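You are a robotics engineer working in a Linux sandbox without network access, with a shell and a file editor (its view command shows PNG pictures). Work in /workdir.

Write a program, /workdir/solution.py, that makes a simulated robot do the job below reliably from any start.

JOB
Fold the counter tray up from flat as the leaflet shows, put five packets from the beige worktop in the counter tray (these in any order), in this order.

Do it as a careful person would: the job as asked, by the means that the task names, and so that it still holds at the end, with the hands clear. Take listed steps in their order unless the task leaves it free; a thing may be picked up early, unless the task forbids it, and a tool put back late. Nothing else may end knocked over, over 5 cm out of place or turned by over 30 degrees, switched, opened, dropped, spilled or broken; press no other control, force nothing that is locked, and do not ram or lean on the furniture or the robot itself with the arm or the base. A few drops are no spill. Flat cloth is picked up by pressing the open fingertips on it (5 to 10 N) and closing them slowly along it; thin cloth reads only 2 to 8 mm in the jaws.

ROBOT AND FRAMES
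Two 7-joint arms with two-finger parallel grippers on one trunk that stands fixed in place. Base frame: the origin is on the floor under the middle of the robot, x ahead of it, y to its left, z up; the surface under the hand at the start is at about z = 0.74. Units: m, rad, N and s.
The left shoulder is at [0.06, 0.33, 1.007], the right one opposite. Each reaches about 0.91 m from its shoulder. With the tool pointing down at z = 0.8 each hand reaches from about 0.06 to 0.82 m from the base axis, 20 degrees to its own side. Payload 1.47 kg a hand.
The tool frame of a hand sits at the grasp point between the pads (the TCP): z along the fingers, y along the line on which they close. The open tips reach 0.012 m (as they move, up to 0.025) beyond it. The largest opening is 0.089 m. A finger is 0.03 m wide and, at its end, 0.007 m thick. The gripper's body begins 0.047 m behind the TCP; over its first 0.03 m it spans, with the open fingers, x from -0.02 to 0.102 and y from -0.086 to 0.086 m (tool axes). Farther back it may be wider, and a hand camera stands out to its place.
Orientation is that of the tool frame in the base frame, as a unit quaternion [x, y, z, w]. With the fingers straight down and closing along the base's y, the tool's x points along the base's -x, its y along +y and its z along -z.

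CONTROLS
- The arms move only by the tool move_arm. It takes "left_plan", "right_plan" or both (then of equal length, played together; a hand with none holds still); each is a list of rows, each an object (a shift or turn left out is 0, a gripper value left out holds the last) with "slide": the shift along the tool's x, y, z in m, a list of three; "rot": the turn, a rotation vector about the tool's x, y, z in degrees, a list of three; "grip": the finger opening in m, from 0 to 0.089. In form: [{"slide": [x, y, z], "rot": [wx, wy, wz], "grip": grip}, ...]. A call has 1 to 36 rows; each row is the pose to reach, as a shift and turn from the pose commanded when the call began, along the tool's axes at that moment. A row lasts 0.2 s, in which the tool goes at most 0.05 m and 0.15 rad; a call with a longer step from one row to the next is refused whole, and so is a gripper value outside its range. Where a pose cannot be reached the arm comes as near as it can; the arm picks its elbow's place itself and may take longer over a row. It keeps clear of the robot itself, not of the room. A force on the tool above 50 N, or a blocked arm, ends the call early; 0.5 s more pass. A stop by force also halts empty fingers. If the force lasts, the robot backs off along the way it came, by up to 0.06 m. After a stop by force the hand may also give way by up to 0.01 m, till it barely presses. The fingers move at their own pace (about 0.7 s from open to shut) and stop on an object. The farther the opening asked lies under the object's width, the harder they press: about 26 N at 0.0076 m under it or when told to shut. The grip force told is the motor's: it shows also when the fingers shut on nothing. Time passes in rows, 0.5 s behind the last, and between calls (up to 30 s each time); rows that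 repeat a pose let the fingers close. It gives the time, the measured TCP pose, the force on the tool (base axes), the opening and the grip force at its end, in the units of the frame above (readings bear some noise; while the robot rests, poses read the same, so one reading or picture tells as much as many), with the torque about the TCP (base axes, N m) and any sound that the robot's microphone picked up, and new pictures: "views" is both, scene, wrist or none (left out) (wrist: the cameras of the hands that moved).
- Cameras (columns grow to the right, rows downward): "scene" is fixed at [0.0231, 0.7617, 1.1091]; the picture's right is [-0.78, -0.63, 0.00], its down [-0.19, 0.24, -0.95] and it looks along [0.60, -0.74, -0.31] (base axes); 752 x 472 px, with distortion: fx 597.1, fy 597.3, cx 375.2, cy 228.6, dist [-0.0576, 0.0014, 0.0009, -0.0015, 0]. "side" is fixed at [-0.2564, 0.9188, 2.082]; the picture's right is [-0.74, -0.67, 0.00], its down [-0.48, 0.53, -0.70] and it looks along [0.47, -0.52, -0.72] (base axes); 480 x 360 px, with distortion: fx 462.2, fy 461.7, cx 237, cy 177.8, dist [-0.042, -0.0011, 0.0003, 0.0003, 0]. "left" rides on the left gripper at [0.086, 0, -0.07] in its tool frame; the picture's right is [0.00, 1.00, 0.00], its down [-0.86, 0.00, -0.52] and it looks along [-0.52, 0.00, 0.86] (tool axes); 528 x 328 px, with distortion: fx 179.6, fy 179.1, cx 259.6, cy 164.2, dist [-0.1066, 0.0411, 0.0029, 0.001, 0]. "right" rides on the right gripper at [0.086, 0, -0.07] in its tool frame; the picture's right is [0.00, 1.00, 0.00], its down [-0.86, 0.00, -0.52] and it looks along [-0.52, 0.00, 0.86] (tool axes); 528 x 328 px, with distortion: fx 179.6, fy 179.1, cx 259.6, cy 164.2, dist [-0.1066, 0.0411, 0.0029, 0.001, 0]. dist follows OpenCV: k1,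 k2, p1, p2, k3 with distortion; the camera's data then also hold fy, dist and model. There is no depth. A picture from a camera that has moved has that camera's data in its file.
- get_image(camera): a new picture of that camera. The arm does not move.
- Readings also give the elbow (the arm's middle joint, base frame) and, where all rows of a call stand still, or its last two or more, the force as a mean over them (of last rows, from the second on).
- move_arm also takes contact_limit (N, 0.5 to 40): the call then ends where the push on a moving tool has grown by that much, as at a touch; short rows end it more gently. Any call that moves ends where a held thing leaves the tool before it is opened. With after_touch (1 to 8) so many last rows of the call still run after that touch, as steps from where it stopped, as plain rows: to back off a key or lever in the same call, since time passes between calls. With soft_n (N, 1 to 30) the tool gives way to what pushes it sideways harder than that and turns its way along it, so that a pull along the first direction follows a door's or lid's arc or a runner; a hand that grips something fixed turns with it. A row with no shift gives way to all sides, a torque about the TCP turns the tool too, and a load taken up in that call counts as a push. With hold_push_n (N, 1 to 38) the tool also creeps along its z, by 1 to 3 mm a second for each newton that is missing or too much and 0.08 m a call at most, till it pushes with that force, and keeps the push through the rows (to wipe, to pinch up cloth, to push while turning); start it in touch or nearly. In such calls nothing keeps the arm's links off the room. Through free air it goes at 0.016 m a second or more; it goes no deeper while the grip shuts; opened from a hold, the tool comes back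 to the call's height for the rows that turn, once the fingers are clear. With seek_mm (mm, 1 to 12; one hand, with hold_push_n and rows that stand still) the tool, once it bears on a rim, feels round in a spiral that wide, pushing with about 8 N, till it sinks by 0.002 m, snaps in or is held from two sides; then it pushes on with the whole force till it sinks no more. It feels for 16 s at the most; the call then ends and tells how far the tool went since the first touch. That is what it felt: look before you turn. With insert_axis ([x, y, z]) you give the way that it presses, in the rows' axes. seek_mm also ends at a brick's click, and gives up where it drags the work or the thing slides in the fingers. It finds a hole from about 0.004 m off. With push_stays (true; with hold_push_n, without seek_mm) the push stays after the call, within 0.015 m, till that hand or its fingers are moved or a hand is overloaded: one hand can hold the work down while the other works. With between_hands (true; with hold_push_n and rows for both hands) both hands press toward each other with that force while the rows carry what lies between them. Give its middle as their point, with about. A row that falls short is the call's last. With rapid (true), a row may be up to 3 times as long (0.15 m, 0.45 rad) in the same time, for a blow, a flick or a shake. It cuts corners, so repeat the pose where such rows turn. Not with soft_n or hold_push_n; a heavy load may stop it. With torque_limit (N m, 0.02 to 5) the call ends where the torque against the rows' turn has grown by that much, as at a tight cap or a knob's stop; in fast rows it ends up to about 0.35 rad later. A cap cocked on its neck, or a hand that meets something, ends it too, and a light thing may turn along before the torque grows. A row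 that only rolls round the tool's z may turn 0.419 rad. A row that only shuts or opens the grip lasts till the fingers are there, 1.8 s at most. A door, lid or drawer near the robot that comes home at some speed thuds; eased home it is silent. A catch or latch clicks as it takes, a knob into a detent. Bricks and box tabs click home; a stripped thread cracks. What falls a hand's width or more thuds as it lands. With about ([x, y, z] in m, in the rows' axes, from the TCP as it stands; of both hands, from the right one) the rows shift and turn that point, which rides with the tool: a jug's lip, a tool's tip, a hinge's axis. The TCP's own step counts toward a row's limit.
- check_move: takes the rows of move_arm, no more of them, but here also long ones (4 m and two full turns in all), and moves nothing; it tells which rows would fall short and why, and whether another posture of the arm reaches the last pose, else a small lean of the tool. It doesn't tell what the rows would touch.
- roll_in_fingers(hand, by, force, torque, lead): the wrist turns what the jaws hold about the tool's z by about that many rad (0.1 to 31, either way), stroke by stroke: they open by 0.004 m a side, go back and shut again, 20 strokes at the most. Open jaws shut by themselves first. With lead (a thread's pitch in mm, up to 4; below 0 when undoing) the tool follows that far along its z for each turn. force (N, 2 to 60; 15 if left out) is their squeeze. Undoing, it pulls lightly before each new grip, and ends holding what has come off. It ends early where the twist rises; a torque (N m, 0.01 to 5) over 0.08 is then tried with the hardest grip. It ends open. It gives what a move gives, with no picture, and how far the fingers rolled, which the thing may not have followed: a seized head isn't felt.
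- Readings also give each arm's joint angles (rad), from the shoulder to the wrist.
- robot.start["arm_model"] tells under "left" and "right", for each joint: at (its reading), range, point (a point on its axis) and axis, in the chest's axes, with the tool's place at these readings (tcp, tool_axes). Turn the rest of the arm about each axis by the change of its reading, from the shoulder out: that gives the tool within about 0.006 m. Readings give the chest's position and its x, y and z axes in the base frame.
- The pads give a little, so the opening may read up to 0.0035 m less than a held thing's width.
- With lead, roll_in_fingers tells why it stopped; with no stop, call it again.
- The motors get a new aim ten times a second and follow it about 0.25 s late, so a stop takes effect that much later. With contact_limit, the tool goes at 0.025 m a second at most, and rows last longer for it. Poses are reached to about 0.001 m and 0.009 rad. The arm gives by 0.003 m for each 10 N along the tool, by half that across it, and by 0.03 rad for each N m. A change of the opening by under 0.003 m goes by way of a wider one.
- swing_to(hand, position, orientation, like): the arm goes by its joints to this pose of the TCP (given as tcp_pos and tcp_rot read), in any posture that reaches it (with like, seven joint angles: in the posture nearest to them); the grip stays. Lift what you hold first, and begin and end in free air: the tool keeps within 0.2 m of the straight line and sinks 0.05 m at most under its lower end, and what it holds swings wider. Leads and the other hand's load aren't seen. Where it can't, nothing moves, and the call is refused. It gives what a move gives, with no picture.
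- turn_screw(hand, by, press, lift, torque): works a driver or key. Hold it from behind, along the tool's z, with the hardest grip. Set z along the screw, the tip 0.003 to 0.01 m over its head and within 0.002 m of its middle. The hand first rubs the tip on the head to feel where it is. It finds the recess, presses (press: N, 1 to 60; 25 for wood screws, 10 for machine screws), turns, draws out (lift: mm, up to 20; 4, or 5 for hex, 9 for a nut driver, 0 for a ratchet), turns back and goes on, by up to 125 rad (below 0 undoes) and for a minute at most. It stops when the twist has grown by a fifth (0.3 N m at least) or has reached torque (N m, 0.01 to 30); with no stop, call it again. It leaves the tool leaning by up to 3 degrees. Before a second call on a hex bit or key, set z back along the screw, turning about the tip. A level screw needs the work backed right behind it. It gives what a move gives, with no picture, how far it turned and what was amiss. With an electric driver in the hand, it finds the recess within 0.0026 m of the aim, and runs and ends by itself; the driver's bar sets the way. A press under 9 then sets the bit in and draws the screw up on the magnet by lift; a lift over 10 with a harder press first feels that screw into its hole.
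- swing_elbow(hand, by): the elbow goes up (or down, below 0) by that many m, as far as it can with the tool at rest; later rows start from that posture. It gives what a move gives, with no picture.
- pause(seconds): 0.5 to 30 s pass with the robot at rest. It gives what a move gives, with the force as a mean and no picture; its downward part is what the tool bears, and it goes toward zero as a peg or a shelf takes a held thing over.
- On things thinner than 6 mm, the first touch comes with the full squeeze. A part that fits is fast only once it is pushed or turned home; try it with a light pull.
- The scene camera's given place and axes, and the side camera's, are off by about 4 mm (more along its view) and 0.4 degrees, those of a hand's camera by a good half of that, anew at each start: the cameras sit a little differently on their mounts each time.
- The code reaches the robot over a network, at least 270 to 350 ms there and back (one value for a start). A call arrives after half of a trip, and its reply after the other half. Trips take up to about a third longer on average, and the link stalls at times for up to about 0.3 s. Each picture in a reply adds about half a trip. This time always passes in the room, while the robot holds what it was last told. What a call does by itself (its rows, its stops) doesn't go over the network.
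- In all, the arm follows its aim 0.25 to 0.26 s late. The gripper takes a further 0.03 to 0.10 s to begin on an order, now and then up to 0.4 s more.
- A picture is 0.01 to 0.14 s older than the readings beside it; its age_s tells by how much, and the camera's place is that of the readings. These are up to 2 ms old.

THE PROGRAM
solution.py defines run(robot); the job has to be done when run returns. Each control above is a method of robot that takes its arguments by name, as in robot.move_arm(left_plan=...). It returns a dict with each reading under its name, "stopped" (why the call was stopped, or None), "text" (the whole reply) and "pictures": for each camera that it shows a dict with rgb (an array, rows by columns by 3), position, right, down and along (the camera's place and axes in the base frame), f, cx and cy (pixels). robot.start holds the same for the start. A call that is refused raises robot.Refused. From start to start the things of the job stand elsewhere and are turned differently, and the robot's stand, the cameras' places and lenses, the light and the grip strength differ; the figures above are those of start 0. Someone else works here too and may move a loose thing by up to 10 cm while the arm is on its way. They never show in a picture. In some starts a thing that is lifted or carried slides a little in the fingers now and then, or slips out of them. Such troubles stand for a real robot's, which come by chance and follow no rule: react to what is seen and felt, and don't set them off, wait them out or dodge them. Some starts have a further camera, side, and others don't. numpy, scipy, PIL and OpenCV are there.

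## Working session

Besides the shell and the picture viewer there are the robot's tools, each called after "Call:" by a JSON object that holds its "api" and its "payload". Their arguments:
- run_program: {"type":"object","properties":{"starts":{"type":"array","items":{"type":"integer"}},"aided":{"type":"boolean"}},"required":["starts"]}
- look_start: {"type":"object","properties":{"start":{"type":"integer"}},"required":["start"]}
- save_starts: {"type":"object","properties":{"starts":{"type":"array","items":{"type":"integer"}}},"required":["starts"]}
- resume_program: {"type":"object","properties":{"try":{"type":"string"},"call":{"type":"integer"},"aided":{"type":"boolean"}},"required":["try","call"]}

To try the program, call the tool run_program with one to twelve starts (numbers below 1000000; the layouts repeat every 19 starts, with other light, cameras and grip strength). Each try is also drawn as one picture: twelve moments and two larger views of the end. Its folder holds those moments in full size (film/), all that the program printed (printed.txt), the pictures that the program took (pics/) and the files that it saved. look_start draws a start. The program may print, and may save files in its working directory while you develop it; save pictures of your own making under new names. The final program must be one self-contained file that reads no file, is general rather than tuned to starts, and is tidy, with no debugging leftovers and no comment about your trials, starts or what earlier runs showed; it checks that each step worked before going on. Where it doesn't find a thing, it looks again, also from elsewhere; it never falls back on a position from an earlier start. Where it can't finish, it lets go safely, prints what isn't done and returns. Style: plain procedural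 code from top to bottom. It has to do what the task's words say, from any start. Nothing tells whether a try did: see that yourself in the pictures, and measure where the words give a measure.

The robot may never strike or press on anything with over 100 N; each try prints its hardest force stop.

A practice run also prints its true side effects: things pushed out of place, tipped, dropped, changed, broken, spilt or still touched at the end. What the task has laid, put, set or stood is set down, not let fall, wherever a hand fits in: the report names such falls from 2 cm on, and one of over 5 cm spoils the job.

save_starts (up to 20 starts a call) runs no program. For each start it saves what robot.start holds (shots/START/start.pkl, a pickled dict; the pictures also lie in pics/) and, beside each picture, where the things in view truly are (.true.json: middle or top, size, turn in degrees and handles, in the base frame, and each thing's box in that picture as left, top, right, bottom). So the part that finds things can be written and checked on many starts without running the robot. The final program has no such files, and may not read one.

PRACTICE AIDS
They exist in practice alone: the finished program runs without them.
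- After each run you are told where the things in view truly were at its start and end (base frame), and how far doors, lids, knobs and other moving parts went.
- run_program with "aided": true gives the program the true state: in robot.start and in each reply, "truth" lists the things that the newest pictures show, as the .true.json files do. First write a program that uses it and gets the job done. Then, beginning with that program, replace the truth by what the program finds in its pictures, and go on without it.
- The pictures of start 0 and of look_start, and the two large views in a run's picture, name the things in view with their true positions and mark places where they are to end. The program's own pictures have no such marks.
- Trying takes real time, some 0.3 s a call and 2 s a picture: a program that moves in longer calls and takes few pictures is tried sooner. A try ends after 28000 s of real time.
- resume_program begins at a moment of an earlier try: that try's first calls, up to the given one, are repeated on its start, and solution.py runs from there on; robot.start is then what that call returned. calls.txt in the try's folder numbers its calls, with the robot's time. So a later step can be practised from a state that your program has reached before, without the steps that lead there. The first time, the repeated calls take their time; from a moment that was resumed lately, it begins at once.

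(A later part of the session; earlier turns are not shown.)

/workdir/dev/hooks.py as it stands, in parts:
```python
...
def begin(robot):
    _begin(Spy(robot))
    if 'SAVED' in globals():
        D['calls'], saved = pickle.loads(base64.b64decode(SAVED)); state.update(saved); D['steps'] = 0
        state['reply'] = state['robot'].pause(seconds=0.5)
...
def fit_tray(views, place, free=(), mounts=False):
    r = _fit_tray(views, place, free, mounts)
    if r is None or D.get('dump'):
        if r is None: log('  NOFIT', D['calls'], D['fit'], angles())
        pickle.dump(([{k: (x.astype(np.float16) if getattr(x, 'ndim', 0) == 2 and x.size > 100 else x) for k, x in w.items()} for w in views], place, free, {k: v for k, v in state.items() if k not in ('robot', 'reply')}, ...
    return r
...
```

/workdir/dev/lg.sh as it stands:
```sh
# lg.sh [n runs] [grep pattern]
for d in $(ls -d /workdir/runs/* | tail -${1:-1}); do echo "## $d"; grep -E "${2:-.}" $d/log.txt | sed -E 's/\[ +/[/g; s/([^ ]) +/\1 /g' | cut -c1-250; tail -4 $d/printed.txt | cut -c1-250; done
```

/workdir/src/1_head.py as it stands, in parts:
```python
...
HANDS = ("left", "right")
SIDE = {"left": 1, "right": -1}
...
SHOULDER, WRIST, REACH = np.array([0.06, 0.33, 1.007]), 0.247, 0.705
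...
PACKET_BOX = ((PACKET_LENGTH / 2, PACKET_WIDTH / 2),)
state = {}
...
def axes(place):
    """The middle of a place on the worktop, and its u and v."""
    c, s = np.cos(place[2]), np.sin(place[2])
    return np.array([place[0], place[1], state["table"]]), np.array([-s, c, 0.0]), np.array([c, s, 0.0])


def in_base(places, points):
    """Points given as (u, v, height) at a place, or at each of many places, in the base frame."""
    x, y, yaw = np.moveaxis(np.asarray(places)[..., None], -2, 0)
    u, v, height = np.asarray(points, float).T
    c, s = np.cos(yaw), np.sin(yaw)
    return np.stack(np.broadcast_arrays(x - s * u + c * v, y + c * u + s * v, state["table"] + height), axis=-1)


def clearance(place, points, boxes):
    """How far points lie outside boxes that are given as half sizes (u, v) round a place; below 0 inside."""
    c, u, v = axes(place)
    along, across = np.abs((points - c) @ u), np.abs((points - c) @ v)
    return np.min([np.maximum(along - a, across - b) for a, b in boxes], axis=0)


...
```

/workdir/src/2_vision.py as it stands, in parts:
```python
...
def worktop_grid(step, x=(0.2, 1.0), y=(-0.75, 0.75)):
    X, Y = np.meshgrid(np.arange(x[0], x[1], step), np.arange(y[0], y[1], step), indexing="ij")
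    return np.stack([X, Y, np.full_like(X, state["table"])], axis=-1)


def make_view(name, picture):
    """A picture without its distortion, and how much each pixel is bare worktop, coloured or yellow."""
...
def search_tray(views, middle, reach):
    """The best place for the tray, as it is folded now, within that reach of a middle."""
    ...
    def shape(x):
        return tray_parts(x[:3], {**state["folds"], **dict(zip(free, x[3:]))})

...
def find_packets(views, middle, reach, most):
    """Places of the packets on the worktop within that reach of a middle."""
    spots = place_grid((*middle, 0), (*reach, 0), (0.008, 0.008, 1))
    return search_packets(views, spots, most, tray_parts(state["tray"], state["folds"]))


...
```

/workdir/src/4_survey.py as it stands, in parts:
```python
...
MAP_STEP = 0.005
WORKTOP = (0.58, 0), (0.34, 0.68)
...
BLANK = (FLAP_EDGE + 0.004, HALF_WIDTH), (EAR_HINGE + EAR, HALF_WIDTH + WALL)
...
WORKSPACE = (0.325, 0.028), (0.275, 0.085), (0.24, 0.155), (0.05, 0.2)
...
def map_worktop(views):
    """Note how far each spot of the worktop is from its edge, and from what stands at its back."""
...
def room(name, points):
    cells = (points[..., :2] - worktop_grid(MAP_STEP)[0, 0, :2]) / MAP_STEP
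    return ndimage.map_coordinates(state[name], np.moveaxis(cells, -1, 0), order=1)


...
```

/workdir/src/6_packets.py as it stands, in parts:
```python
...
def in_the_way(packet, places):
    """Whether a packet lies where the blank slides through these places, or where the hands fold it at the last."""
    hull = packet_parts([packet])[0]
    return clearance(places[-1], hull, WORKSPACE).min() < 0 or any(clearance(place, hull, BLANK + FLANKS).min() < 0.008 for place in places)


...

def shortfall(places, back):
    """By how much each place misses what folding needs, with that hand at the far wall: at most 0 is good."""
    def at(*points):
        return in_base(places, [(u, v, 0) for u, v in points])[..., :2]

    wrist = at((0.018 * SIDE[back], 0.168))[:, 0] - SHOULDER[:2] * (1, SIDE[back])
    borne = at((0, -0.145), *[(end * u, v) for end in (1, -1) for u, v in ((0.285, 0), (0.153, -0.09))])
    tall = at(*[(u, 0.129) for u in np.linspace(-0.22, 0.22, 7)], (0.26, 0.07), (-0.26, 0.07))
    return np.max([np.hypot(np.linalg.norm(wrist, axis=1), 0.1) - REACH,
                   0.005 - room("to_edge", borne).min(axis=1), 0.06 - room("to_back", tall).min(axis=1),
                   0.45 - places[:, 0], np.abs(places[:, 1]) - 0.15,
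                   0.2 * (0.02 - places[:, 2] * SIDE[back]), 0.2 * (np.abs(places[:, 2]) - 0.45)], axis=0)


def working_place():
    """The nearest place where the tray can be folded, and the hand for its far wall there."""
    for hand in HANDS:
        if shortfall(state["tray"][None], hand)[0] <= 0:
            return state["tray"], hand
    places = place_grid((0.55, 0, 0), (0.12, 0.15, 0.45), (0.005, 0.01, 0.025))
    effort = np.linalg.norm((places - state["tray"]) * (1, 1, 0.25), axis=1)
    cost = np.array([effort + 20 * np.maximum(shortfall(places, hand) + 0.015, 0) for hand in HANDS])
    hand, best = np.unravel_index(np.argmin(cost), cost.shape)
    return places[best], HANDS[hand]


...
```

```bash
cd /workdir; cat tmp/plan.py; sed -n '/== make_room/,/== pry_walls/p' runs/063_start1/log.txt | sed -E 's/\[ +/[/g; s/([^ ]) +/\1 /g' | cut -c1-170;  sed -n '/== make_room/,/== pry_walls/p' runs/063_start0/log.txt | sed -E 's/\[ +/[/g; s/([^ ]) +/\1 /g' | cut -c1-170
```

```text
import sys,json,glob,pickle,time
src=''.join(open(f).read() for f in sorted(glob.glob('src/*.py')))
exec(src)
class R: pass
ims=[]
for s in range(19):
    r=R(); r.start=pickle.load(open(f'shots/{s}/start.pkl','rb')); begin(r)
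    views=[make_view(n,r.start['pictures'][n]) for n in HANDS]
    state['tray']=fit_tray(views,search_tray(views,(0.58,0,0),(0.2,0.3,1.5)))[0]
    state['packets']=find_packets(views,*WORKTOP,5); map_worktop(views)
    t0=time.time(); goal,back=working_place(); places=np.linspace(state['tray'],goal,8)
    way=[in_the_way(p,places) for p in state['packets']]
    print(s,np.round(state['tray']*(1000,1000,57.3)),'->',np.round((goal-state['tray'])*(1000,1000,57.3)),back,'short %.3f'%shortfall(goal[None],back)[0],'park',sum(way),'far',sum(is_far(p) for p in state['packets']),'%.1f s'%(time.time()-t0))
    g=worktop_grid(MAP_STEP); im=np.zeros(g.shape[:2]+(3,),np.uint8)
    im[state['to_edge']>0]=(60,60,60); im[(state['to_edge']>0)&(state['to_back']>0)]=(140,170,180)
    im[in_boxes(goal,g,WORKSPACE)]=(120,200,120); im[in_boxes(state['tray'],g,BLANK)]//=2; 
    for p,w in zip(state['packets'],way): im[in_boxes(p,g,[(.038,.022)])]=(0,0,255) if w else (0,220,255)
    im=np.ascontiguousarray(im[::-1,::-1]); cv2.putText(im,str(s),(3,14),0,.5,(255,255,255)); ims.append(im)
ims.append(ims[0]*0)
cv2.imwrite('tmp/a.png',np.vstack([np.hstack(ims[i:i+5]) for i in range(0,20,5)]))
== make_room W 0 0 | L E 0 0 F 0 -0 0 | R E 0 0 F 0 0 0 call 57 t=112
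  confirmed err [-0.2 -2.3 -0.4] share 0.94 sd [0.5 1.2 0.1]
   62 lower:2 l e[-0.8 -0.8 -0.4] f[-1 0 1] g55.4/0 | r e[0.1 0.2 -0.6] f[0 1 0] g56.4/0 
  felt {'l': np.float64(0.5), 'r': np.float64(-0.9)}
   67 pry:6 l e[-1.2 -11.9 -7.9] f[1 -14 0] g58.5/7 | r e[-4.4 17. 12.3] f[-1 18 10] g59.8/11 
   68 pry:7 l e[-0.4 -18.5 -13.3] f[3 -27 0] g61.2/14 | r e[-11.1 20.8 7.4] f[-3 27 0] g61.3/15 
   69 pry:8 l e[-0.5 -1.2 0.6] f[0 0 0] g55.5/0 | r e[-1.3 -0.2 -0.6] f[0 0 0] g55.8/0 
  located 72 [575 -99 -22] err [0.3 -0.7 0.2] share 0.91 sd [0.4 0.3 0.1] wall-1=1 wall1=-1 || W 1 1 | L E -0 -0 F -0 0 0 | R E -0 -0 F -0 0 0
FAILED 72 an edge of the card stayed flat [('pry_walls', 773), ('pry', 769)] W 1 1 | L E -0 -0 F -0 0 0 | R E -0 -0 F -0 0 0
   now W 1 1 | L E -0 -0 F -0 0 0 | R E -0 -0 F -0 0 0
   74 let_go:13 l e[-1.5 -0.5 -1.2] f[-1 0 0] g55.5/0 
   75 let_go:13 r e[-0.8 -0. -1.6] f[1 0 1] g55.8/0 
  located 78 [575 -99 -22] err [0.5 -0.8 0.2] share 0.95 sd [0.2 0.3 0.1] wall-1=1 wall1=-1 || W 1 1 | L E -0 -0 F -0 0 0 | R E -0 -0 F -0 0 0
  stock 0 [551 -436 32] [696 -372 -2] [512 387 6] [597 402 -30] [702 390 21]
  working place [575 -99 -22] right
  located 94 [575 -99 -22] err [0.3 -1. 0.2] share 0.91 sd [0.3 0.3 0.1] wall-1=1 wall1=-1 || W 1 1 | L E -0 -0 F -0 0 0 | R E -0 -0 F -0 0 0
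  confirmed err [-0.2 -2.7 0.4] share 0.98 sd [0.6 1.3 0.1]
   99 lower:2 l e[-1.1 3.2 -0.7] f[-1 0 0] g55.5/0 | r e[1.2 -1.4 0.7] f[-1 -1 0] g55.8/0 
  felt {'l': np.float64(-0.7), 'r': np.float64(-0.9)}
   104 pry:6 l e[-1.8 -11.8 -6.6] f[1 -17 0] g59.4/9 | r e[-2.8 15.6 12.2] f[0 20 7] g60.4/11 
   105 pry:7 l e[-0.3 -9.6 -2.9] f[5 -19 6] g60.3/11 | r e[-8.4 13.7 5.3] f[-5 19 2] g60.1/11 
   106 pry:8 l e[-0.5 0.1 -1.1] f[1 -1 0] g56.1/0 | r e[0.3 -1. 0. ] f[0 0 0] g55.5/0 
  located 109 [574 -98 -23] err [0.7 -0.4 0.4] share 0.93 sd [0.4 0.3 0.1] wall-1=16 wall1=9 || W 11 15 | L E -0 -0 F 0 0 0 | R E -0 -0 F 0 0 0
== pry_walls W 11 15 | L E -0 -0 F 0 0 0 | R E -0 -0 F 0 0 0 call 109 t=192
== make_room W 0 0 | L E 0 0 F 0 0 -0 | R E 0 0 F 0 0 -0 call 55 t=90
  confirmed err [-0.3 -0.6 0.3] share 0.99 sd [0.4 1.2 0.1]
   60 lower:2 l e[-0.4 -0.4 -0.6] f[-1 1 1] g55.8/0 | r e[0.8 0.2 0.5] f[0 0 2] g56.2/0 
  felt {'l': np.float64(0.7), 'r': np.float64(-0.8)}
   65 pry:6 l e[1.4 -12.2 -7.2] f[1 -18 0] g59.7/9 | r e[-4.2 18.9 11.8] f[0 21 8] g59.2/12 
   66 pry:7 l e[1.8 -9.4 -3.1] f[3 -17 5] g59.7/9 | r e[-6.6 16.4 5.4] f[-4 17 2] g58.4/10 
   67 pry:8 l e[-0.1 0.2 0.2] f[0 -1 1] g55.9/0 | r e[-0. -0.8 0.7] f[0 -1 0] g55.6/0 
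  located 70 [513 50 -19] err [-0.2 -0. -0.4] share 0.93 sd [0.4 0.3 0.1] wall-1=16 wall1=11 || W 10 15 | L E 0 0 F 0 0 -0 | R E 0 0 F 0 0 -0
== pry_walls W 10 15 | L E 0 0 F 0 0 -0 | R E 0 0 F 0 0 -0 call 70 t=114
```

View /workdir/runs/063_start0/film.png

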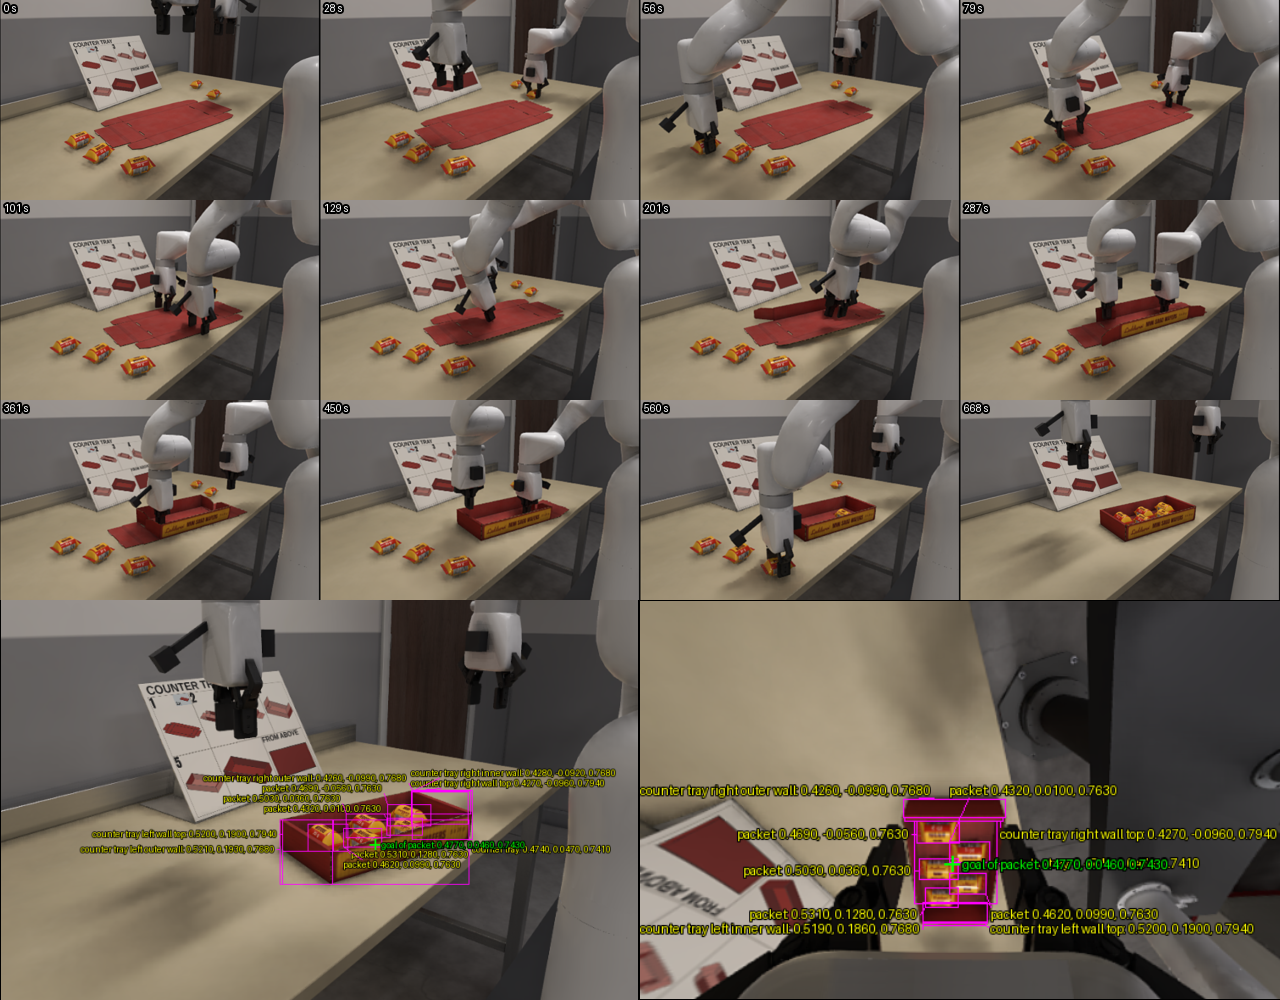

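```bash
cd /workdir; python3 - <<'E'
s=open('src/6_packets.py').read()
a=s.index('def shortfall('); b=s.index('def working_place(')
s=s[:a]+'''def shortfall(places, back):
    """By how much each place misses what the next folds need, with that hand at the far wall: at most 0 is good."""
    def at(*points):
        return in_base(places, [(u, v, 0) for u, v in points])[..., :2]

    def overreach(hand, u, v):
        return np.hypot(np.linalg.norm(at((u * SIDE[hand], v))[:, 0] - SHOULDER[:2] * (1, SIDE[hand]), axis=1), 0.1) - REACH

    if min(state["folds"]["wall", side] for side in (1, -1)) < 60:
        borne = at((0, -0.145), (0.153, -0.09), (-0.153, -0.09), (0.285, 0), (-0.285, 0))
        needs = [overreach(back, 0.018, 0.168), 0.2 * (0.02 - places[:, 2] * SIDE[back]), 0.45 - places[:, 0]]
    else:
        borne = at((0.153, -0.105), (-0.153, -0.105), (0.285, -0.02), (-0.285, -0.02))
        needs = [overreach(hand, 0.16, 0.13) for hand in HANDS] + [0.43 - places[:, 0]]
    tall = at(*[(u, 0.129) for u in np.linspace(-0.22, 0.22, 7)], (0.26, 0.07), (-0.26, 0.07))
    return np.max(needs + [0.005 - room("to_edge", borne).min(axis=1), 0.06 - room("to_back", tall).min(axis=1),
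                           np.abs(places[:, 1]) - 0.15, 0.2 * (np.abs(places[:, 2]) - 0.45)], axis=0)


'''+s[b:]
open('src/6_packets.py','w').write(s)
E
cat > tmp/plan.py <<'E'
import sys,json,glob,pickle,time,os
exec(''.join(open(f).read() for f in sorted(glob.glob('src/*.py'))))
class R: pass
ims=[]; F=lambda p: np.round(p*(1000,1000,57.3)).astype(int)
for s in range(19):
    r=R(); r.start=pickle.load(open(f'shots/{s}/start.pkl','rb')); begin(r)
    if os.path.exists(f'tmp/st{s}.pkl'): state.update(pickle.load(open(f'tmp/st{s}.pkl','rb')))
    else:
        views=[make_view(n,r.start['pictures'][n]) for n in HANDS]
        state['tray']=fit_tray(views,search_tray(views,(0.58,0,0),(0.2,0.3,1.5)))[0]
        state['packets']=find_packets(views,*WORKTOP,5); map_worktop(views)
        pickle.dump({k:state[k] for k in ('tray','packets','to_edge','to_back')},open(f'tmp/st{s}.pkl','wb'))
    t0=state['tray']; goal,back=working_place(); places=np.linspace(t0,goal,8)
    way=[in_the_way(p,places) for p in state['packets']]; sh=shortfall(goal[None],back)[0]
    state['tray']=goal-np.r_[axes(goal)[2][:2]*.011,0]; state['folds'].update({('wall',1):90,('wall',-1):88}); t1=state['tray']
    g2,_=working_place(); way2=[in_the_way(p,np.linspace(t1,g2,8)) and not w for p,w in zip(state['packets'],way)]
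    print(s,F(t0),'->',F(goal-t0),back,'short %.3f'%sh,'park',sum(way),'| then %.3f'%shortfall(t1[None],back)[0],F(g2-t1),'short %.3f'%shortfall(g2[None],back)[0],'park',sum(way2))
    g=worktop_grid(MAP_STEP); im=np.zeros(g.shape[:2]+(3,),np.uint8)
    im[state['to_edge']>0]=(60,60,60); im[(state['to_edge']>0)&(state['to_back']>0)]=(140,170,180)
    im[clearance(goal,g,WORKSPACE)<0]=(120,200,120); im[clearance(t0,g,BLANK)<0]//=2; im[np.abs(clearance(g2,g,[(.153,.0765)]))<.003]=(255,0,0)
    for p,w in zip(state['packets'],way): im[clearance(p,g,PACKET_BOX)<0]=(0,0,255) if w else (0,220,255)
    im=np.ascontiguousarray(im[::-1,::-1]); cv2.putText(im,str(s),(3,14),0,.5,(255,255,255)); ims.append(im)
ims.append(ims[0]*0)
cv2.imwrite('tmp/a.png',np.vstack([np.hstack(ims[i:i+5]) for i in range(0,20,5)]))
E
python3 tmp/plan.py
```

```text
0 [539  65 -15] -> [-24 -15  -3] right short -0.015 park 2 | then -0.025 [0 0 0] short -0.025 park 0
1 [636  83 -38] -> [ -66 -163   18] right short -0.013 park 2 | then 0.042 [ 0 86 10] short -0.015 park 0
2 [560 -10   5] -> [-30  30   7] left short -0.016 park 1 | then -0.016 [0 0 0] short -0.016 park 0
3 [591  40 -22] -> [-66   0   1] right short -0.015 park 3 | then 0.005 [20 -4  3] short -0.017 park 0
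4 [578 -24 -22] -> [-33   4   2] right short -0.017 park 3 | then -0.003 [0 0 0] short -0.003 park 0
5 [537 -98   5] -> [ -2  -2 -10] right short -0.016 park 2 | then -0.026 [0 0 0] short -0.026 park 0
6 [537 137  11] -> [-22  -7  -1] left short -0.018 park 1 | then -0.016 [0 0 0] short -0.016 park 0
7 [527  41 -16] -> [-37  -1   8] right short -0.016 park 1 | then -0.026 [0 0 0] short -0.026 park 0
8 [484  -3  16] -> [-19 -37  -4] left short -0.015 park 1 | then -0.024 [0 0 0] short -0.024 park 0
9 [515 159 -13] -> [-35 -39  -9] right short -0.015 park 0 | then 0.005 [20 -4  3] short -0.017 park 0
10 [508 -16  13] -> [0 0 0] left short -0.021 park 0 | then -0.032 [0 0 0] short -0.032 park 0
11 [550 -15  -2] -> [-25 -15  -5] right short -0.016 park 1 | then -0.056 [0 0 0] short -0.056 park 0
12 [613   1  -5] -> [-73 -31  -9] right short -0.015 park 2 | then -0.021 [0 0 0] short -0.021 park 0
13 [581   9  -1] -> [-51  31   8] left short -0.015 park 2 | then -0.026 [0 0 0] short -0.026 park 0
14 [482 108   1] -> [3 2 5] left short -0.016 park 4 | then -0.029 [0 0 0] short -0.029 park 0
15 [564 -57 -18] -> [0 0 0] right short -0.009 park 1 | then 0.020 [ 2 23 11] short -0.017 park 1
16 [571  -4 -21] -> [-46  24   3] right short -0.015 park 2 | then -0.025 [0 0 0] short -0.025 park 0
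17 [ 520 -101    7] -> [-35  31   5] left short -0.016 park 2 | then -0.021 [0 0 0] short -0.021 park 0
18 [640  66   9] -> [-75  24   8] left short -0.015 park 2 | then 0.033 [ -9 -27 -10] short -0.017 park 0
```

View /workdir/tmp/a.png

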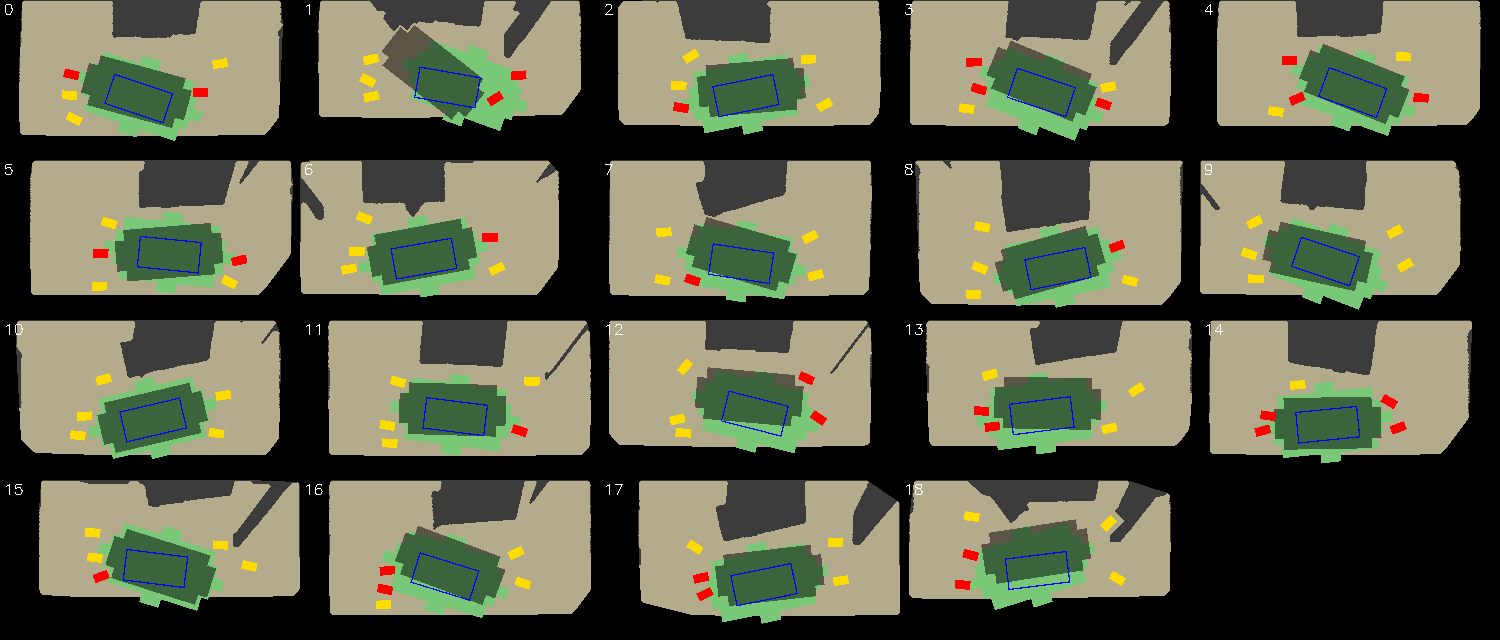

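```bash
cd /workdir && wc -l src/*.py && cat src/1_head.py src/7_main.py
```

```text
  127 src/1_head.py
  240 src/2_vision.py
  193 src/3_motion.py
  112 src/4_survey.py
  239 src/5_fold.py
  253 src/6_packets.py
   65 src/7_main.py
 1229 total
"""Fold the counter tray up from flat and put the five packets in it.

A place is (x, y, yaw) on the worktop. The tray's u runs along its length to the robot's left,
its v across it, away from the robot. A pose is (position, rotation matrix, finger opening).
"""
import contextlib
import re

import cv2
import numpy as np
from scipy import ndimage
from scipy.spatial.transform import Rotation

HANDS = ("left", "right")
SIDE = {"left": 1, "right": -1}
OTHER = {"left": "right", "right": "left"}
UP = np.array([0.0, 0.0, 1.0])
CORNERS = (1, 1), (1, -1), (-1, -1), (-1, 1)

# The arms: the left shoulder, the wrist's distance behind the TCP and its reach (m), each joint's give
# (rad for each N m), the stiffness along the tool (N/m) and the TCP's height over the worktop on its travels (m).
SHOULDER, WRIST, REACH = np.array([0.06, 0.33, 1.007]), 0.247, 0.705
JOINT_GIVE = np.array([0.75, 1.75, 1.3, 0.75, 4.4, 4.4, 7.0]) / 1000
STIFFNESS, PAD_GIVE = 7000, 0.00013
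CRUISE = 0.125

# The tray's blank (m), measured from its middle and from crease to crease.
CARD = 0.003
HALF_LENGTH, HALF_WIDTH = 0.153, 0.0765
WALL, EAR_HINGE, EAR = 0.0525, 0.150, 0.070
OUTER, TOP, INNER = 0.0532, 0.007, 0.0496
FLAP_EDGE = HALF_LENGTH + OUTER + TOP + INNER
PACKET_COUNT = 5
PACKET_LENGTH, PACKET_WIDTH, PACKET_HEIGHT = 0.076, 0.044, 0.040
PACKET_BOX = ((PACKET_LENGTH / 2, PACKET_WIDTH / 2),)

state = {}


class Failed(Exception):
    """A step did not work, even when it was tried again."""


# ---------------------------------------------------------------- geometry

def unit(v):
    return np.asarray(v, float) / np.linalg.norm(v)


def turn(axis, degrees):
    return Rotation.from_rotvec(unit(axis) * np.radians(degrees)).as_matrix()


def heading_2d(degrees):
    return np.array([np.cos(np.radians(degrees)), np.sin(np.radians(degrees))])


def axes(place):
    """The middle of a place on the worktop, and its u and v."""
    c, s = np.cos(place[2]), np.sin(place[2])
    return np.array([place[0], place[1], state["table"]]), np.array([-s, c, 0.0]), np.array([c, s, 0.0])


def in_base(places, points):
    """Points given as (u, v, height) at a place, or at each of many places, in the base frame."""
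    x, y, yaw = np.moveaxis(np.asarray(places)[..., None], -2, 0)
    u, v, height = np.asarray(points, float).T
    c, s = np.cos(yaw), np.sin(yaw)
    return np.stack(np.broadcast_arrays(x - s * u + c * v, y + c * u + s * v, state["table"] + height), axis=-1)


def clearance(place, points, boxes):
    """How far points lie outside boxes that are given as half sizes (u, v) round a place; below 0 inside."""
    c, u, v = axes(place)
    along, across = np.abs((points - c) @ u), np.abs((points - c) @ v)
    return np.min([np.maximum(along - a, across - b) for a, b in boxes], axis=0)


def place_grid(middle, reach, step):
    lines = [m + np.arange(-round(r / s), round(r / s) + 1) * s for m, r, s in zip(middle, reach, step)]
    return np.stack(np.meshgrid(*lines, indexing="ij"), axis=-1).reshape(-1, 3)


def flap_line(outer, top, inner):
    """The creases and the edge of an end flap as (u, height), with its creases at these angles."""
    steps = [[HALF_LENGTH, CARD / 2], OUTER * heading_2d(outer), TOP * heading_2d(outer + top),
             INNER * heading_2d(outer + top + inner)]
    return np.cumsum(steps, axis=0)


def wall_points(side, angle, points):
    """Points (u, up the wall, off its inner face) of the long wall on that side of v, as (u, v, height)."""
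    c, s = heading_2d(angle)
    u, up, off = np.asarray(points, float).T
    return np.column_stack([u, side * (HALF_WIDTH + up * c - off * s), CARD / 2 + up * s + off * c])


def ear_points(side, end, wall, angle, points):
    """Points (from the ear's crease, up the wall) of an ear, as (u, v, height)."""
    c, s = heading_2d(angle)
    return wall_points(side, wall, [(end * (EAR_HINGE + r * c), up, r * s) for r, up in points])


def tray_panels(folds):
    """The tray's panels as lists of corners (u, v, height)."""
    panels = [np.array([(a * HALF_LENGTH, b * HALF_WIDTH, CARD / 2) for a, b in CORNERS])]
    ear = [(0, 0.003), (EAR - 0.005, 0.004), (EAR, 0.010), (EAR, 0.032), (0.046, 0.0475), (0, 0.0495)]
    for side in (1, -1):
        wall = folds["wall", side]
        panels.append(wall_points(side, wall, [(EAR_HINGE, 0, 0), (EAR_HINGE, WALL, 0), (-EAR_HINGE, WALL, 0), (-EAR_HINGE, 0, 0)]))
        panels += [ear_points(side, end, wall, folds["ear", side, end], ear) for end in (1, -1)]
    for end in (1, -1):
        line = flap_line(folds["outer", end], folds["top", end], folds["inner", end])
        for i, (near, far) in enumerate(((HALF_WIDTH, HALF_WIDTH), (0.072, 0.072), (0.072, 0.070))):
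            corners = ((i, near), (i + 1, far), (i + 1, -far), (i, -near))
            panels.append(np.array([(end * line[k, 0], v, line[k, 1]) for k, v in corners]))
    return panels


def packet_hull():
    """Points (u, v, height) on a packet that lies along u: a round body with a flat seal at each end."""
    ring = [heading_2d(a) for a in range(0, 360, 30)]
    ring = [np.sign(d) * np.abs(d) ** 0.75 for d in ring]
    body = [(end * 0.021, d[0] * PACKET_WIDTH / 2, (1 + d[1]) * PACKET_HEIGHT / 2) for end in (1, -1) for d in ring]
    seals = [(end * PACKET_LENGTH / 2, side * PACKET_WIDTH / 2, PACKET_HEIGHT / 2) for end in (1, -1) for side in (1, -1)]
    return np.array(body + seals)



# ---------------------------------------------------------------- the job

def begin(robot):
    folds = {("wall", side): 0.0 for side in (1, -1)}
    folds.update({("ear", side, end): 0.0 for side in (1, -1) for end in (1, -1)})
    folds.update({(crease, end): 0.0 for crease in ("outer", "top", "inner") for end in (1, -1)})
    state.update(robot=robot, reply=robot.start, table=0.74, mount={hand: np.zeros(6) for hand in HANDS},
                 beige={}, folds=folds, packets=[], inside=[], clicks=0, locked=dict.fromkeys(HANDS, 0))
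    state["aim"] = {hand: measured(hand) for hand in HANDS}


def let_go():
    """Ease every push, put a held packet back where it lay, and lift both hands clear."""
    for hand in HANDS:
        with contextlib.suppress(Failed):
            position, rotation, opening = measured(hand)
            if np.linalg.norm(force_on(hand)) > 4:
                move({hand: [(position + unit(force_on(hand)) * 0.004, rotation, state["aim"][hand][2])]})
            if holding(hand):
                set_down(hand, state["taken"], CARRY)
            elif opening > CARD and state["reply"][hand + "_gripper_force"] > 3:
                move({hand: [opened(state["aim"][hand], opening + 0.015)] * 2})
    for hand in HANDS:
        with contextlib.suppress(Failed):
            move({hand: [raised(state["aim"][hand], max(state["table"] + CRUISE - measured(hand)[0][2], 0))]}, 0.02)


def persist(step, arguments, tries):
    """Do a step. Where it fails, let go, look at everything anew, clear the way and try again."""
    for attempt in range(tries):
        try:
            if attempt and step is not survey:
                take_stock()
            if attempt and step not in (survey, make_room, fill_tray):
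                make_room()
            return step(*arguments)
        except Failed:
            let_go()
            if attempt == tries - 1:
                raise


def run(robot):
    begin(robot)
    steps = (("find the tray", survey, (), 1),
             ("make room", make_room, (), 6),
             ("lift the edges of the long walls", pry_walls, (), 4),
             ("fold the far wall up", fold_wall, (1,), 3),
             ("fold the near wall up", fold_wall, (-1,), 3),
             ("fold the left ears in", fold_ears, ("left",), 3),
             ("fold the right ears in", fold_ears, ("right",), 3),
             ("lift the edges of the end flaps", pry_ends, (), 4),
             ("roll the left end over and lock it", fold_end, ("left",), 3),
             ("roll the right end over and lock it", fold_end, ("right",), 3),
             ("put five packets in the tray", fill_tray, (), 12))
    for i, (_, step, arguments, tries) in enumerate(steps):
        try:
            persist(step, arguments, tries)
        except Failed as failure:
            print(f"Stopped: {failure}. Not done: {'; '.join(left[0] for left in steps[i:])}.")
            return
    travel({hand: lookout(hand, 0.25, 0.26) for hand in HANDS})
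    print("The tray is folded and locked, and five packets lie in it.")
```

```bash
cd /workdir && cat src/5_fold.py
```

```text
# ---------------------------------------------------------------- folding

PAD_OPENING, HOLD = 0.056, 25
# A pry, stage by stage: the panel's angle, the hand's outward lean (degrees) and the squeeze (N).
WALL_PRY = ((0, 3, 22), (4, 0, 28), (8, -3, 32), (14, -3, 31), (21, -2, 28), (28, 0, 25), (35, 5, 21), (42, 9, 17))
END_PRY = ((0, 5, 14), (5, 2, 16), (10, 0, 17), (15, 0, 17), (25, 0, 15), (35, 0, 13), (45, 0, 11))
# The roll of an end flap: the outer wall's angle, the inner wall's angle to it and the hand's lean (degrees).
ROLL = ((0, 14, 12), (2, 24, 20), (10, 28, 22), (20, 30, 25), (30, 33, 25), (40, 36, 25), (50, 39, 25),
        (60, 43, 25), (70, 48, 25), (80, 54, 25), (88, 60, 26), (90, 70, 27))
# The tuck after it: the inner pad's gap to the end wall and its height, the outer pad's gap (m) and the lean (degrees).
TUCK = ((0.033, 0.071, 0.006, 25), (0.034, 0.06, 0.003, 20), (0.034, 0.048, 0.003, 10), (0.034, 0.04, 0.004, 0),
        (0.032, 0.026, 0.003, 0), (0.03, 0.008, 0, 0))


def pad_pose(hand, out, camera, at, lean, push=(0, 0), side=0, along=0, opening=PAD_OPENING, finger=1):
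    """The pose with the outer finger's pad (or the inner one's: finger -1) ending at (out, up) from the tray's middle.

    The wrist leans outward by lean and toward the camera by side; the card pushes on the pad with (out, up) newtons.
    """
    point = axes(state["tray"])[0] + camera * along + out * at[0] + UP * at[1]
    rotation = leaning(out, lean) @ leaning(camera, side) @ pointing_down(camera)
    return braced(hand, pad_at(point, rotation, opening, out * finger), out * push[0] + UP * push[1], point)


def on_panel(edge, angle, lean, overlap, push):
    """Where a pad ends that bears on a panel with its edge at (out, up), and the force on it."""
    along = heading_2d(max(angle, 90 - lean))
    normal = np.array([along[1], -along[0]])
    at = edge - along * overlap + normal * CARD / 2
    return (at[0], max(at[1], 0.001 + 0.007 * np.sin(np.radians(lean)))), lean, normal * push


def hold_tray(hand, along, tilt=0, pull=0):
    """Press the floor down with the shut fingertips, pulling on it with that force, until that hand is moved again."""
    c, u, _ = axes(state["tray"])
    end = u * SIDE[hand]
    point = c + end * along + UP * (CARD + 0.015 * np.sin(np.radians(tilt)))
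    pose = tips_at(point, leaning(end, tilt) @ pointing_down(end))
    travel({hand: raised(pose, 0.075)})
    confirm_tray([OTHER[hand]])
    lower({hand: raised(pose, 0.008)})
    move({hand: [raised(pose, 0.002), pose, braced(hand, pose, UP * HOLD * 0.9 - pull, point)]}, 0.005)
    move({hand: [state["aim"][hand]] * 8}, hold_push_n=HOLD, push_stays=True)
    if force_on(hand)[2] < HOLD / 2:
        raise Failed("the holding hand did not reach the tray's floor")
    confirm_tray([OTHER[hand]])


def at_walls(hand):
    """The way out over the hand's long wall, the side for its camera and how far out the wall's edge is."""
    _, u, v = axes(state["tray"])
    return v if hand == state["back"] else -v, u * SIDE[hand], HALF_WIDTH + WALL + 0.001


def at_ends(hand):
    """The same for the hand's end."""
    _, u, v = axes(state["tray"])
    rolled = state["folds"]["top", SIDE[hand]] > 45
    return u * SIDE[hand], v, HALF_LENGTH + CARD if rolled else FLAP_EDGE - 0.0005


def flank(at, side):
    """Set a pad down on the worktop just outside each of two opposite edges of the card.

    Gives a function that turns steps of (out from the edge, up, lean, push) into both hands' poses.
    """
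    heights = dict.fromkeys(HANDS, 0.015 * np.sin(np.radians(max(-side, 0))))

    def poses(*steps):
        return {hand: [pad_pose(hand, *at(hand)[:2], (at(hand)[2] + out - push[0] * PAD_GIVE, up + heights[hand]), lean, push, side)
                       for out, up, lean, push in steps] for hand in HANDS}

    def outside(up):
        return {hand: way[0] for hand, way in poses((0.008, up, 4.5, (0, 0))).items()}

    travel(outside(0.09))
    confirm_tray(HANDS)
    lower(outside(0.007))
    for hand, height in feel_down(outside(0)).items():
        heights[hand] += height
    return poses


def pry(at, stages, side, creases):
    """Squeeze the flat card between two pads till the panels at its edges buckle, so that a finger can get under them."""
    def arc(angle, lean, squeeze):
        return (*(WALL * heading_2d(angle) - (WALL, 0)), lean, (squeeze, 0.14 * angle))

    poses = flank(at, side)
    move(poses((0.008, 0, 4.5, (0, 3)), (0, 0, 4.5, (2, 3)), (0, 0, stages[0][1], (stages[0][2], 2.5))), 0.004)
    move(poses(*[arc(*stage) for stage in stages[1:]]))
    move(poses(arc(30, 5, 6), arc(15, 5, 0), (0.011, 0.014, 5, (0, 0)), (0.011, 0.07, 5, (0, 0))))
    state["folds"].update(dict.fromkeys(creases, 12.0))
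    locate_tray(creases)
    if min(state["folds"][crease] for crease in creases) < 5:
        raise Failed("an edge of the card stayed flat")


def pry_walls():
    pry(at_walls, WALL_PRY, 6, [("wall", 1), ("wall", -1)])


def pry_ends():
    pry(at_ends, END_PRY, 0, [("inner", 1), ("inner", -1)])


def bend_wall(side, dwell):
    """One hand holds the floor down. The other bends a long wall over well past upright, as card springs back."""
    hand, top = state["back"] if side == 1 else OTHER[state["back"]], 148

    def on_wall(angle, push, gap=0.0):
        _, u, v = axes(state["tray"])
        edge = (HALF_WIDTH + gap, CARD / 2) + WALL * heading_2d(angle)
        overlap = np.interp(angle, (20, 60, 80, 110), (0.011, 0.016, 0.016, 0.011))
        tilt = np.interp(angle, (25, 90), (0, 16))
        return pad_pose(hand, v * side, u * SIDE[hand], *on_panel(edge, angle, 14, overlap, push), tilt, 0.018)

    start = state["folds"]["wall", side]
    hold_tray(OTHER[hand], 0.035, 22, axes(state["tray"])[2] * side * 5)
    travel({hand: raised(on_wall(start, 0, 0.008), 0.06)})
    lower({hand: raised(on_wall(start, 0, 0.008), 0.004)})
    move({hand: [on_wall(start, 0, 0.008)]}, 0.004)
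    angles = np.linspace(start, top, 24)
    move({hand: [on_wall(angle, np.interp(angle, (start, start + 10, 50, 130, top), (1, 5, 8, 8, 12))) for angle in angles]}, 0.004)
    for push in range(14, 30, 2):
        if np.linalg.norm(force_on(hand)) < 18:
            move({hand: [on_wall(top, push)]})
    wait(dwell)
    move({hand: [on_wall(angle, 0) for angle in np.linspace(top, 78, 6)] + [raised(on_wall(78, 0, 0.005), 0.06)]})
    state["folds"].update({("wall", side): 90.0, ("ear", side, 1): -15.0, ("ear", side, -1): -15.0})
    locate_tray([("ear", side, 1), ("ear", side, -1)])


def fold_wall(side):
    for dwell in (30, 60, 120):
        bend_wall(side, dwell)
        if state["folds"]["wall", side] > 84:
            return
    if state["folds"]["wall", side] < 78:
        raise Failed("a long wall did not stay up")


def fold_ears(hand):
    """One hand holds the floor down. The other's shut fingers sweep both ears of its end in, past square."""
    hold_tray(OTHER[hand], 0.1)
    c, u, v = axes(state["tray"])
    ears, top = [("ear", side, SIDE[hand]) for side in (1, -1)], 152
    for side in (1, -1):
        end, out = u * SIDE[hand], v * side
        crease = c + end * EAR_HINGE + out * (HALF_WIDTH + 0.03 * heading_2d(state["folds"]["wall", side])[0])

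        def on_ear(angle, push=0.0, gap=0.0):
            cos, sin = heading_2d(angle)
            normal = end * sin + out * cos
            point = crease + (end * cos - out * sin) * 0.04 + UP * 0.018
            point = point + normal * (0.015 * abs(sin) + 0.009 * abs(cos) + CARD / 2 + gap)
            return braced(hand, tips_at(point, pointing_down(end)), normal * push, point)

        start = state["folds"]["ear", side, SIDE[hand]] - 10
        travel({hand: raised(on_ear(start, gap=0.012), 0.06)})
        lower({hand: on_ear(start, gap=0.012)})
        move({hand: [on_ear(angle, 2) for angle in np.linspace(start, top, 13)]})
        wait(5)
        move({hand: [on_ear(angle) for angle in np.linspace(top, 72, 6)] + [raised(on_ear(72), 0.085)]})
        state["folds"]["ear", side, SIDE[hand]] = 86.0
    locate_tray(ears)
    if min(state["folds"][ear] for ear in ears) < 55:
        raise Failed("an ear did not stay in")


def end_pose(hand, at, lean=0, push=(0, 0), **fingers):
    return pad_pose(hand, *at_ends(hand)[:2], at, lean, push, **fingers)


def roll_end(hand):
    """Raise the hand's end flap and roll it over the ears. The inner finger takes it over from the outer one."""
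    def on_flap(outer, inner, lean, **fingers):
        return end_pose(hand, *on_panel(flap_line(outer, inner / 2, inner / 2)[3], outer + inner, lean, 0.012, 5), **fingers)

    travel({hand: end_pose(hand, (FLAP_EDGE + 0.008, 0.06), 8)})
    lower({hand: end_pose(hand, (FLAP_EDGE + 0.008, 0.006), 8)})
    move({hand: [end_pose(hand, (FLAP_EDGE + 0.008, 0.002), 8)]}, 0.004)
    move({hand: [on_flap(*stage) for stage in ROLL]}, 0.006)
    move({hand: [on_flap(*ROLL[-1], opening=opening) for opening in np.linspace(0.05, 0, 10)]})
    move({hand: [on_flap(*ROLL[-1][:2], 15, opening=opening, finger=-1) for opening in np.linspace(0.004, 0.058, 10)]})
    move({hand: [astride(hand, *stage) for stage in TUCK[:3]]}, 0.004)


def astride(hand, gap, height, spare=0.0, lean=0):
    """The pose with a finger on each side of the end wall: the inner one that gap from it, the outer one that spare."""
    opening = (gap + 0.01 + spare) / np.cos(np.radians(lean))
    return end_pose(hand, (HALF_LENGTH - 0.0085 - gap, height), lean, opening=opening, finger=-1)


def lock_end(hand):
    """Pinch the end wall shut, draw its inner half down till the tabs stand in their slots, and press them home."""
    move({hand: [astride(hand, *stage) for stage in TUCK[3:]]}, 0.004)
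    low, high = astride(hand, 0, 0.006), astride(hand, 0, 0.015)
    move({hand: [astride(hand, gap, 0.006) for gap in np.linspace(0.024, 0, 5)] + [opened(low, 0)] * 2}, 0.004)
    for _ in range(5):
        if measured(hand)[2] > 4 * CARD:
            wait(2)
    move({hand: [opened(low, 0.018)] * 2 + [opened(high, 0.018)] + [opened(high, 0.004)] * 2}, 0.005)
    drawn = opened(raised(high, -0.008), 0.004)
    move({hand: [braced(hand, drawn, UP * 15)] * 4}, 0.002)
    move({hand: [drawn, opened(drawn, 0.03), opened(drawn, 0.03), raised(opened(drawn, 0.03), 0.08)]})
    c, u, v = axes(state["tray"])
    top = tips_at(c + u * SIDE[hand] * (HALF_LENGTH - 0.006) + UP * 0.056, pointing_down(v))
    move({hand: [raised(top, 0.03)] * 4 + [raised(top, 0.008)]})
    move({hand: [top, braced(hand, top, UP * 20)]}, 0.003)
    move({hand: [state["aim"][hand]] * 12}, hold_push_n=26)
    move({hand: [top, raised(top, 0.03)]}, 0.01)


def gather_end(hand):
    """Take a rolled flap that has sprung open between the wide open fingers."""
    travel({hand: astride(hand, 0.034, 0.085, 0.044)})
    lower({hand: astride(hand, 0.034, 0.036, 0.044)})
    move({hand: [astride(hand, 0.05, 0.036, 0.008), astride(hand, 0.05, 0.036, 0.002)]}, 0.004)


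def fold_end(hand):
    """One hand holds the floor down. The other rolls its end over and locks it: each of the two tabs has to click."""
    end = SIDE[hand]
    hold_tray(OTHER[hand], 0.1, 0, axes(state["tray"])[1] * end * 3)
    for _ in range(3):
        clicks = state["clicks"]
        if state["folds"]["top", end] < 45:
            roll_end(hand)
        else:
            gather_end(hand)
        state["folds"].update({(crease, end): 90.0 for crease in ("outer", "top", "inner")})
        state["folds"].update({("ear", side, end): 90.0 for side in (1, -1)})
        lock_end(hand)
        state["locked"][hand] += state["clicks"] - clicks
        if state["locked"][hand] >= 2:
            return locate_tray()
    raise Failed("the tabs did not click")
```

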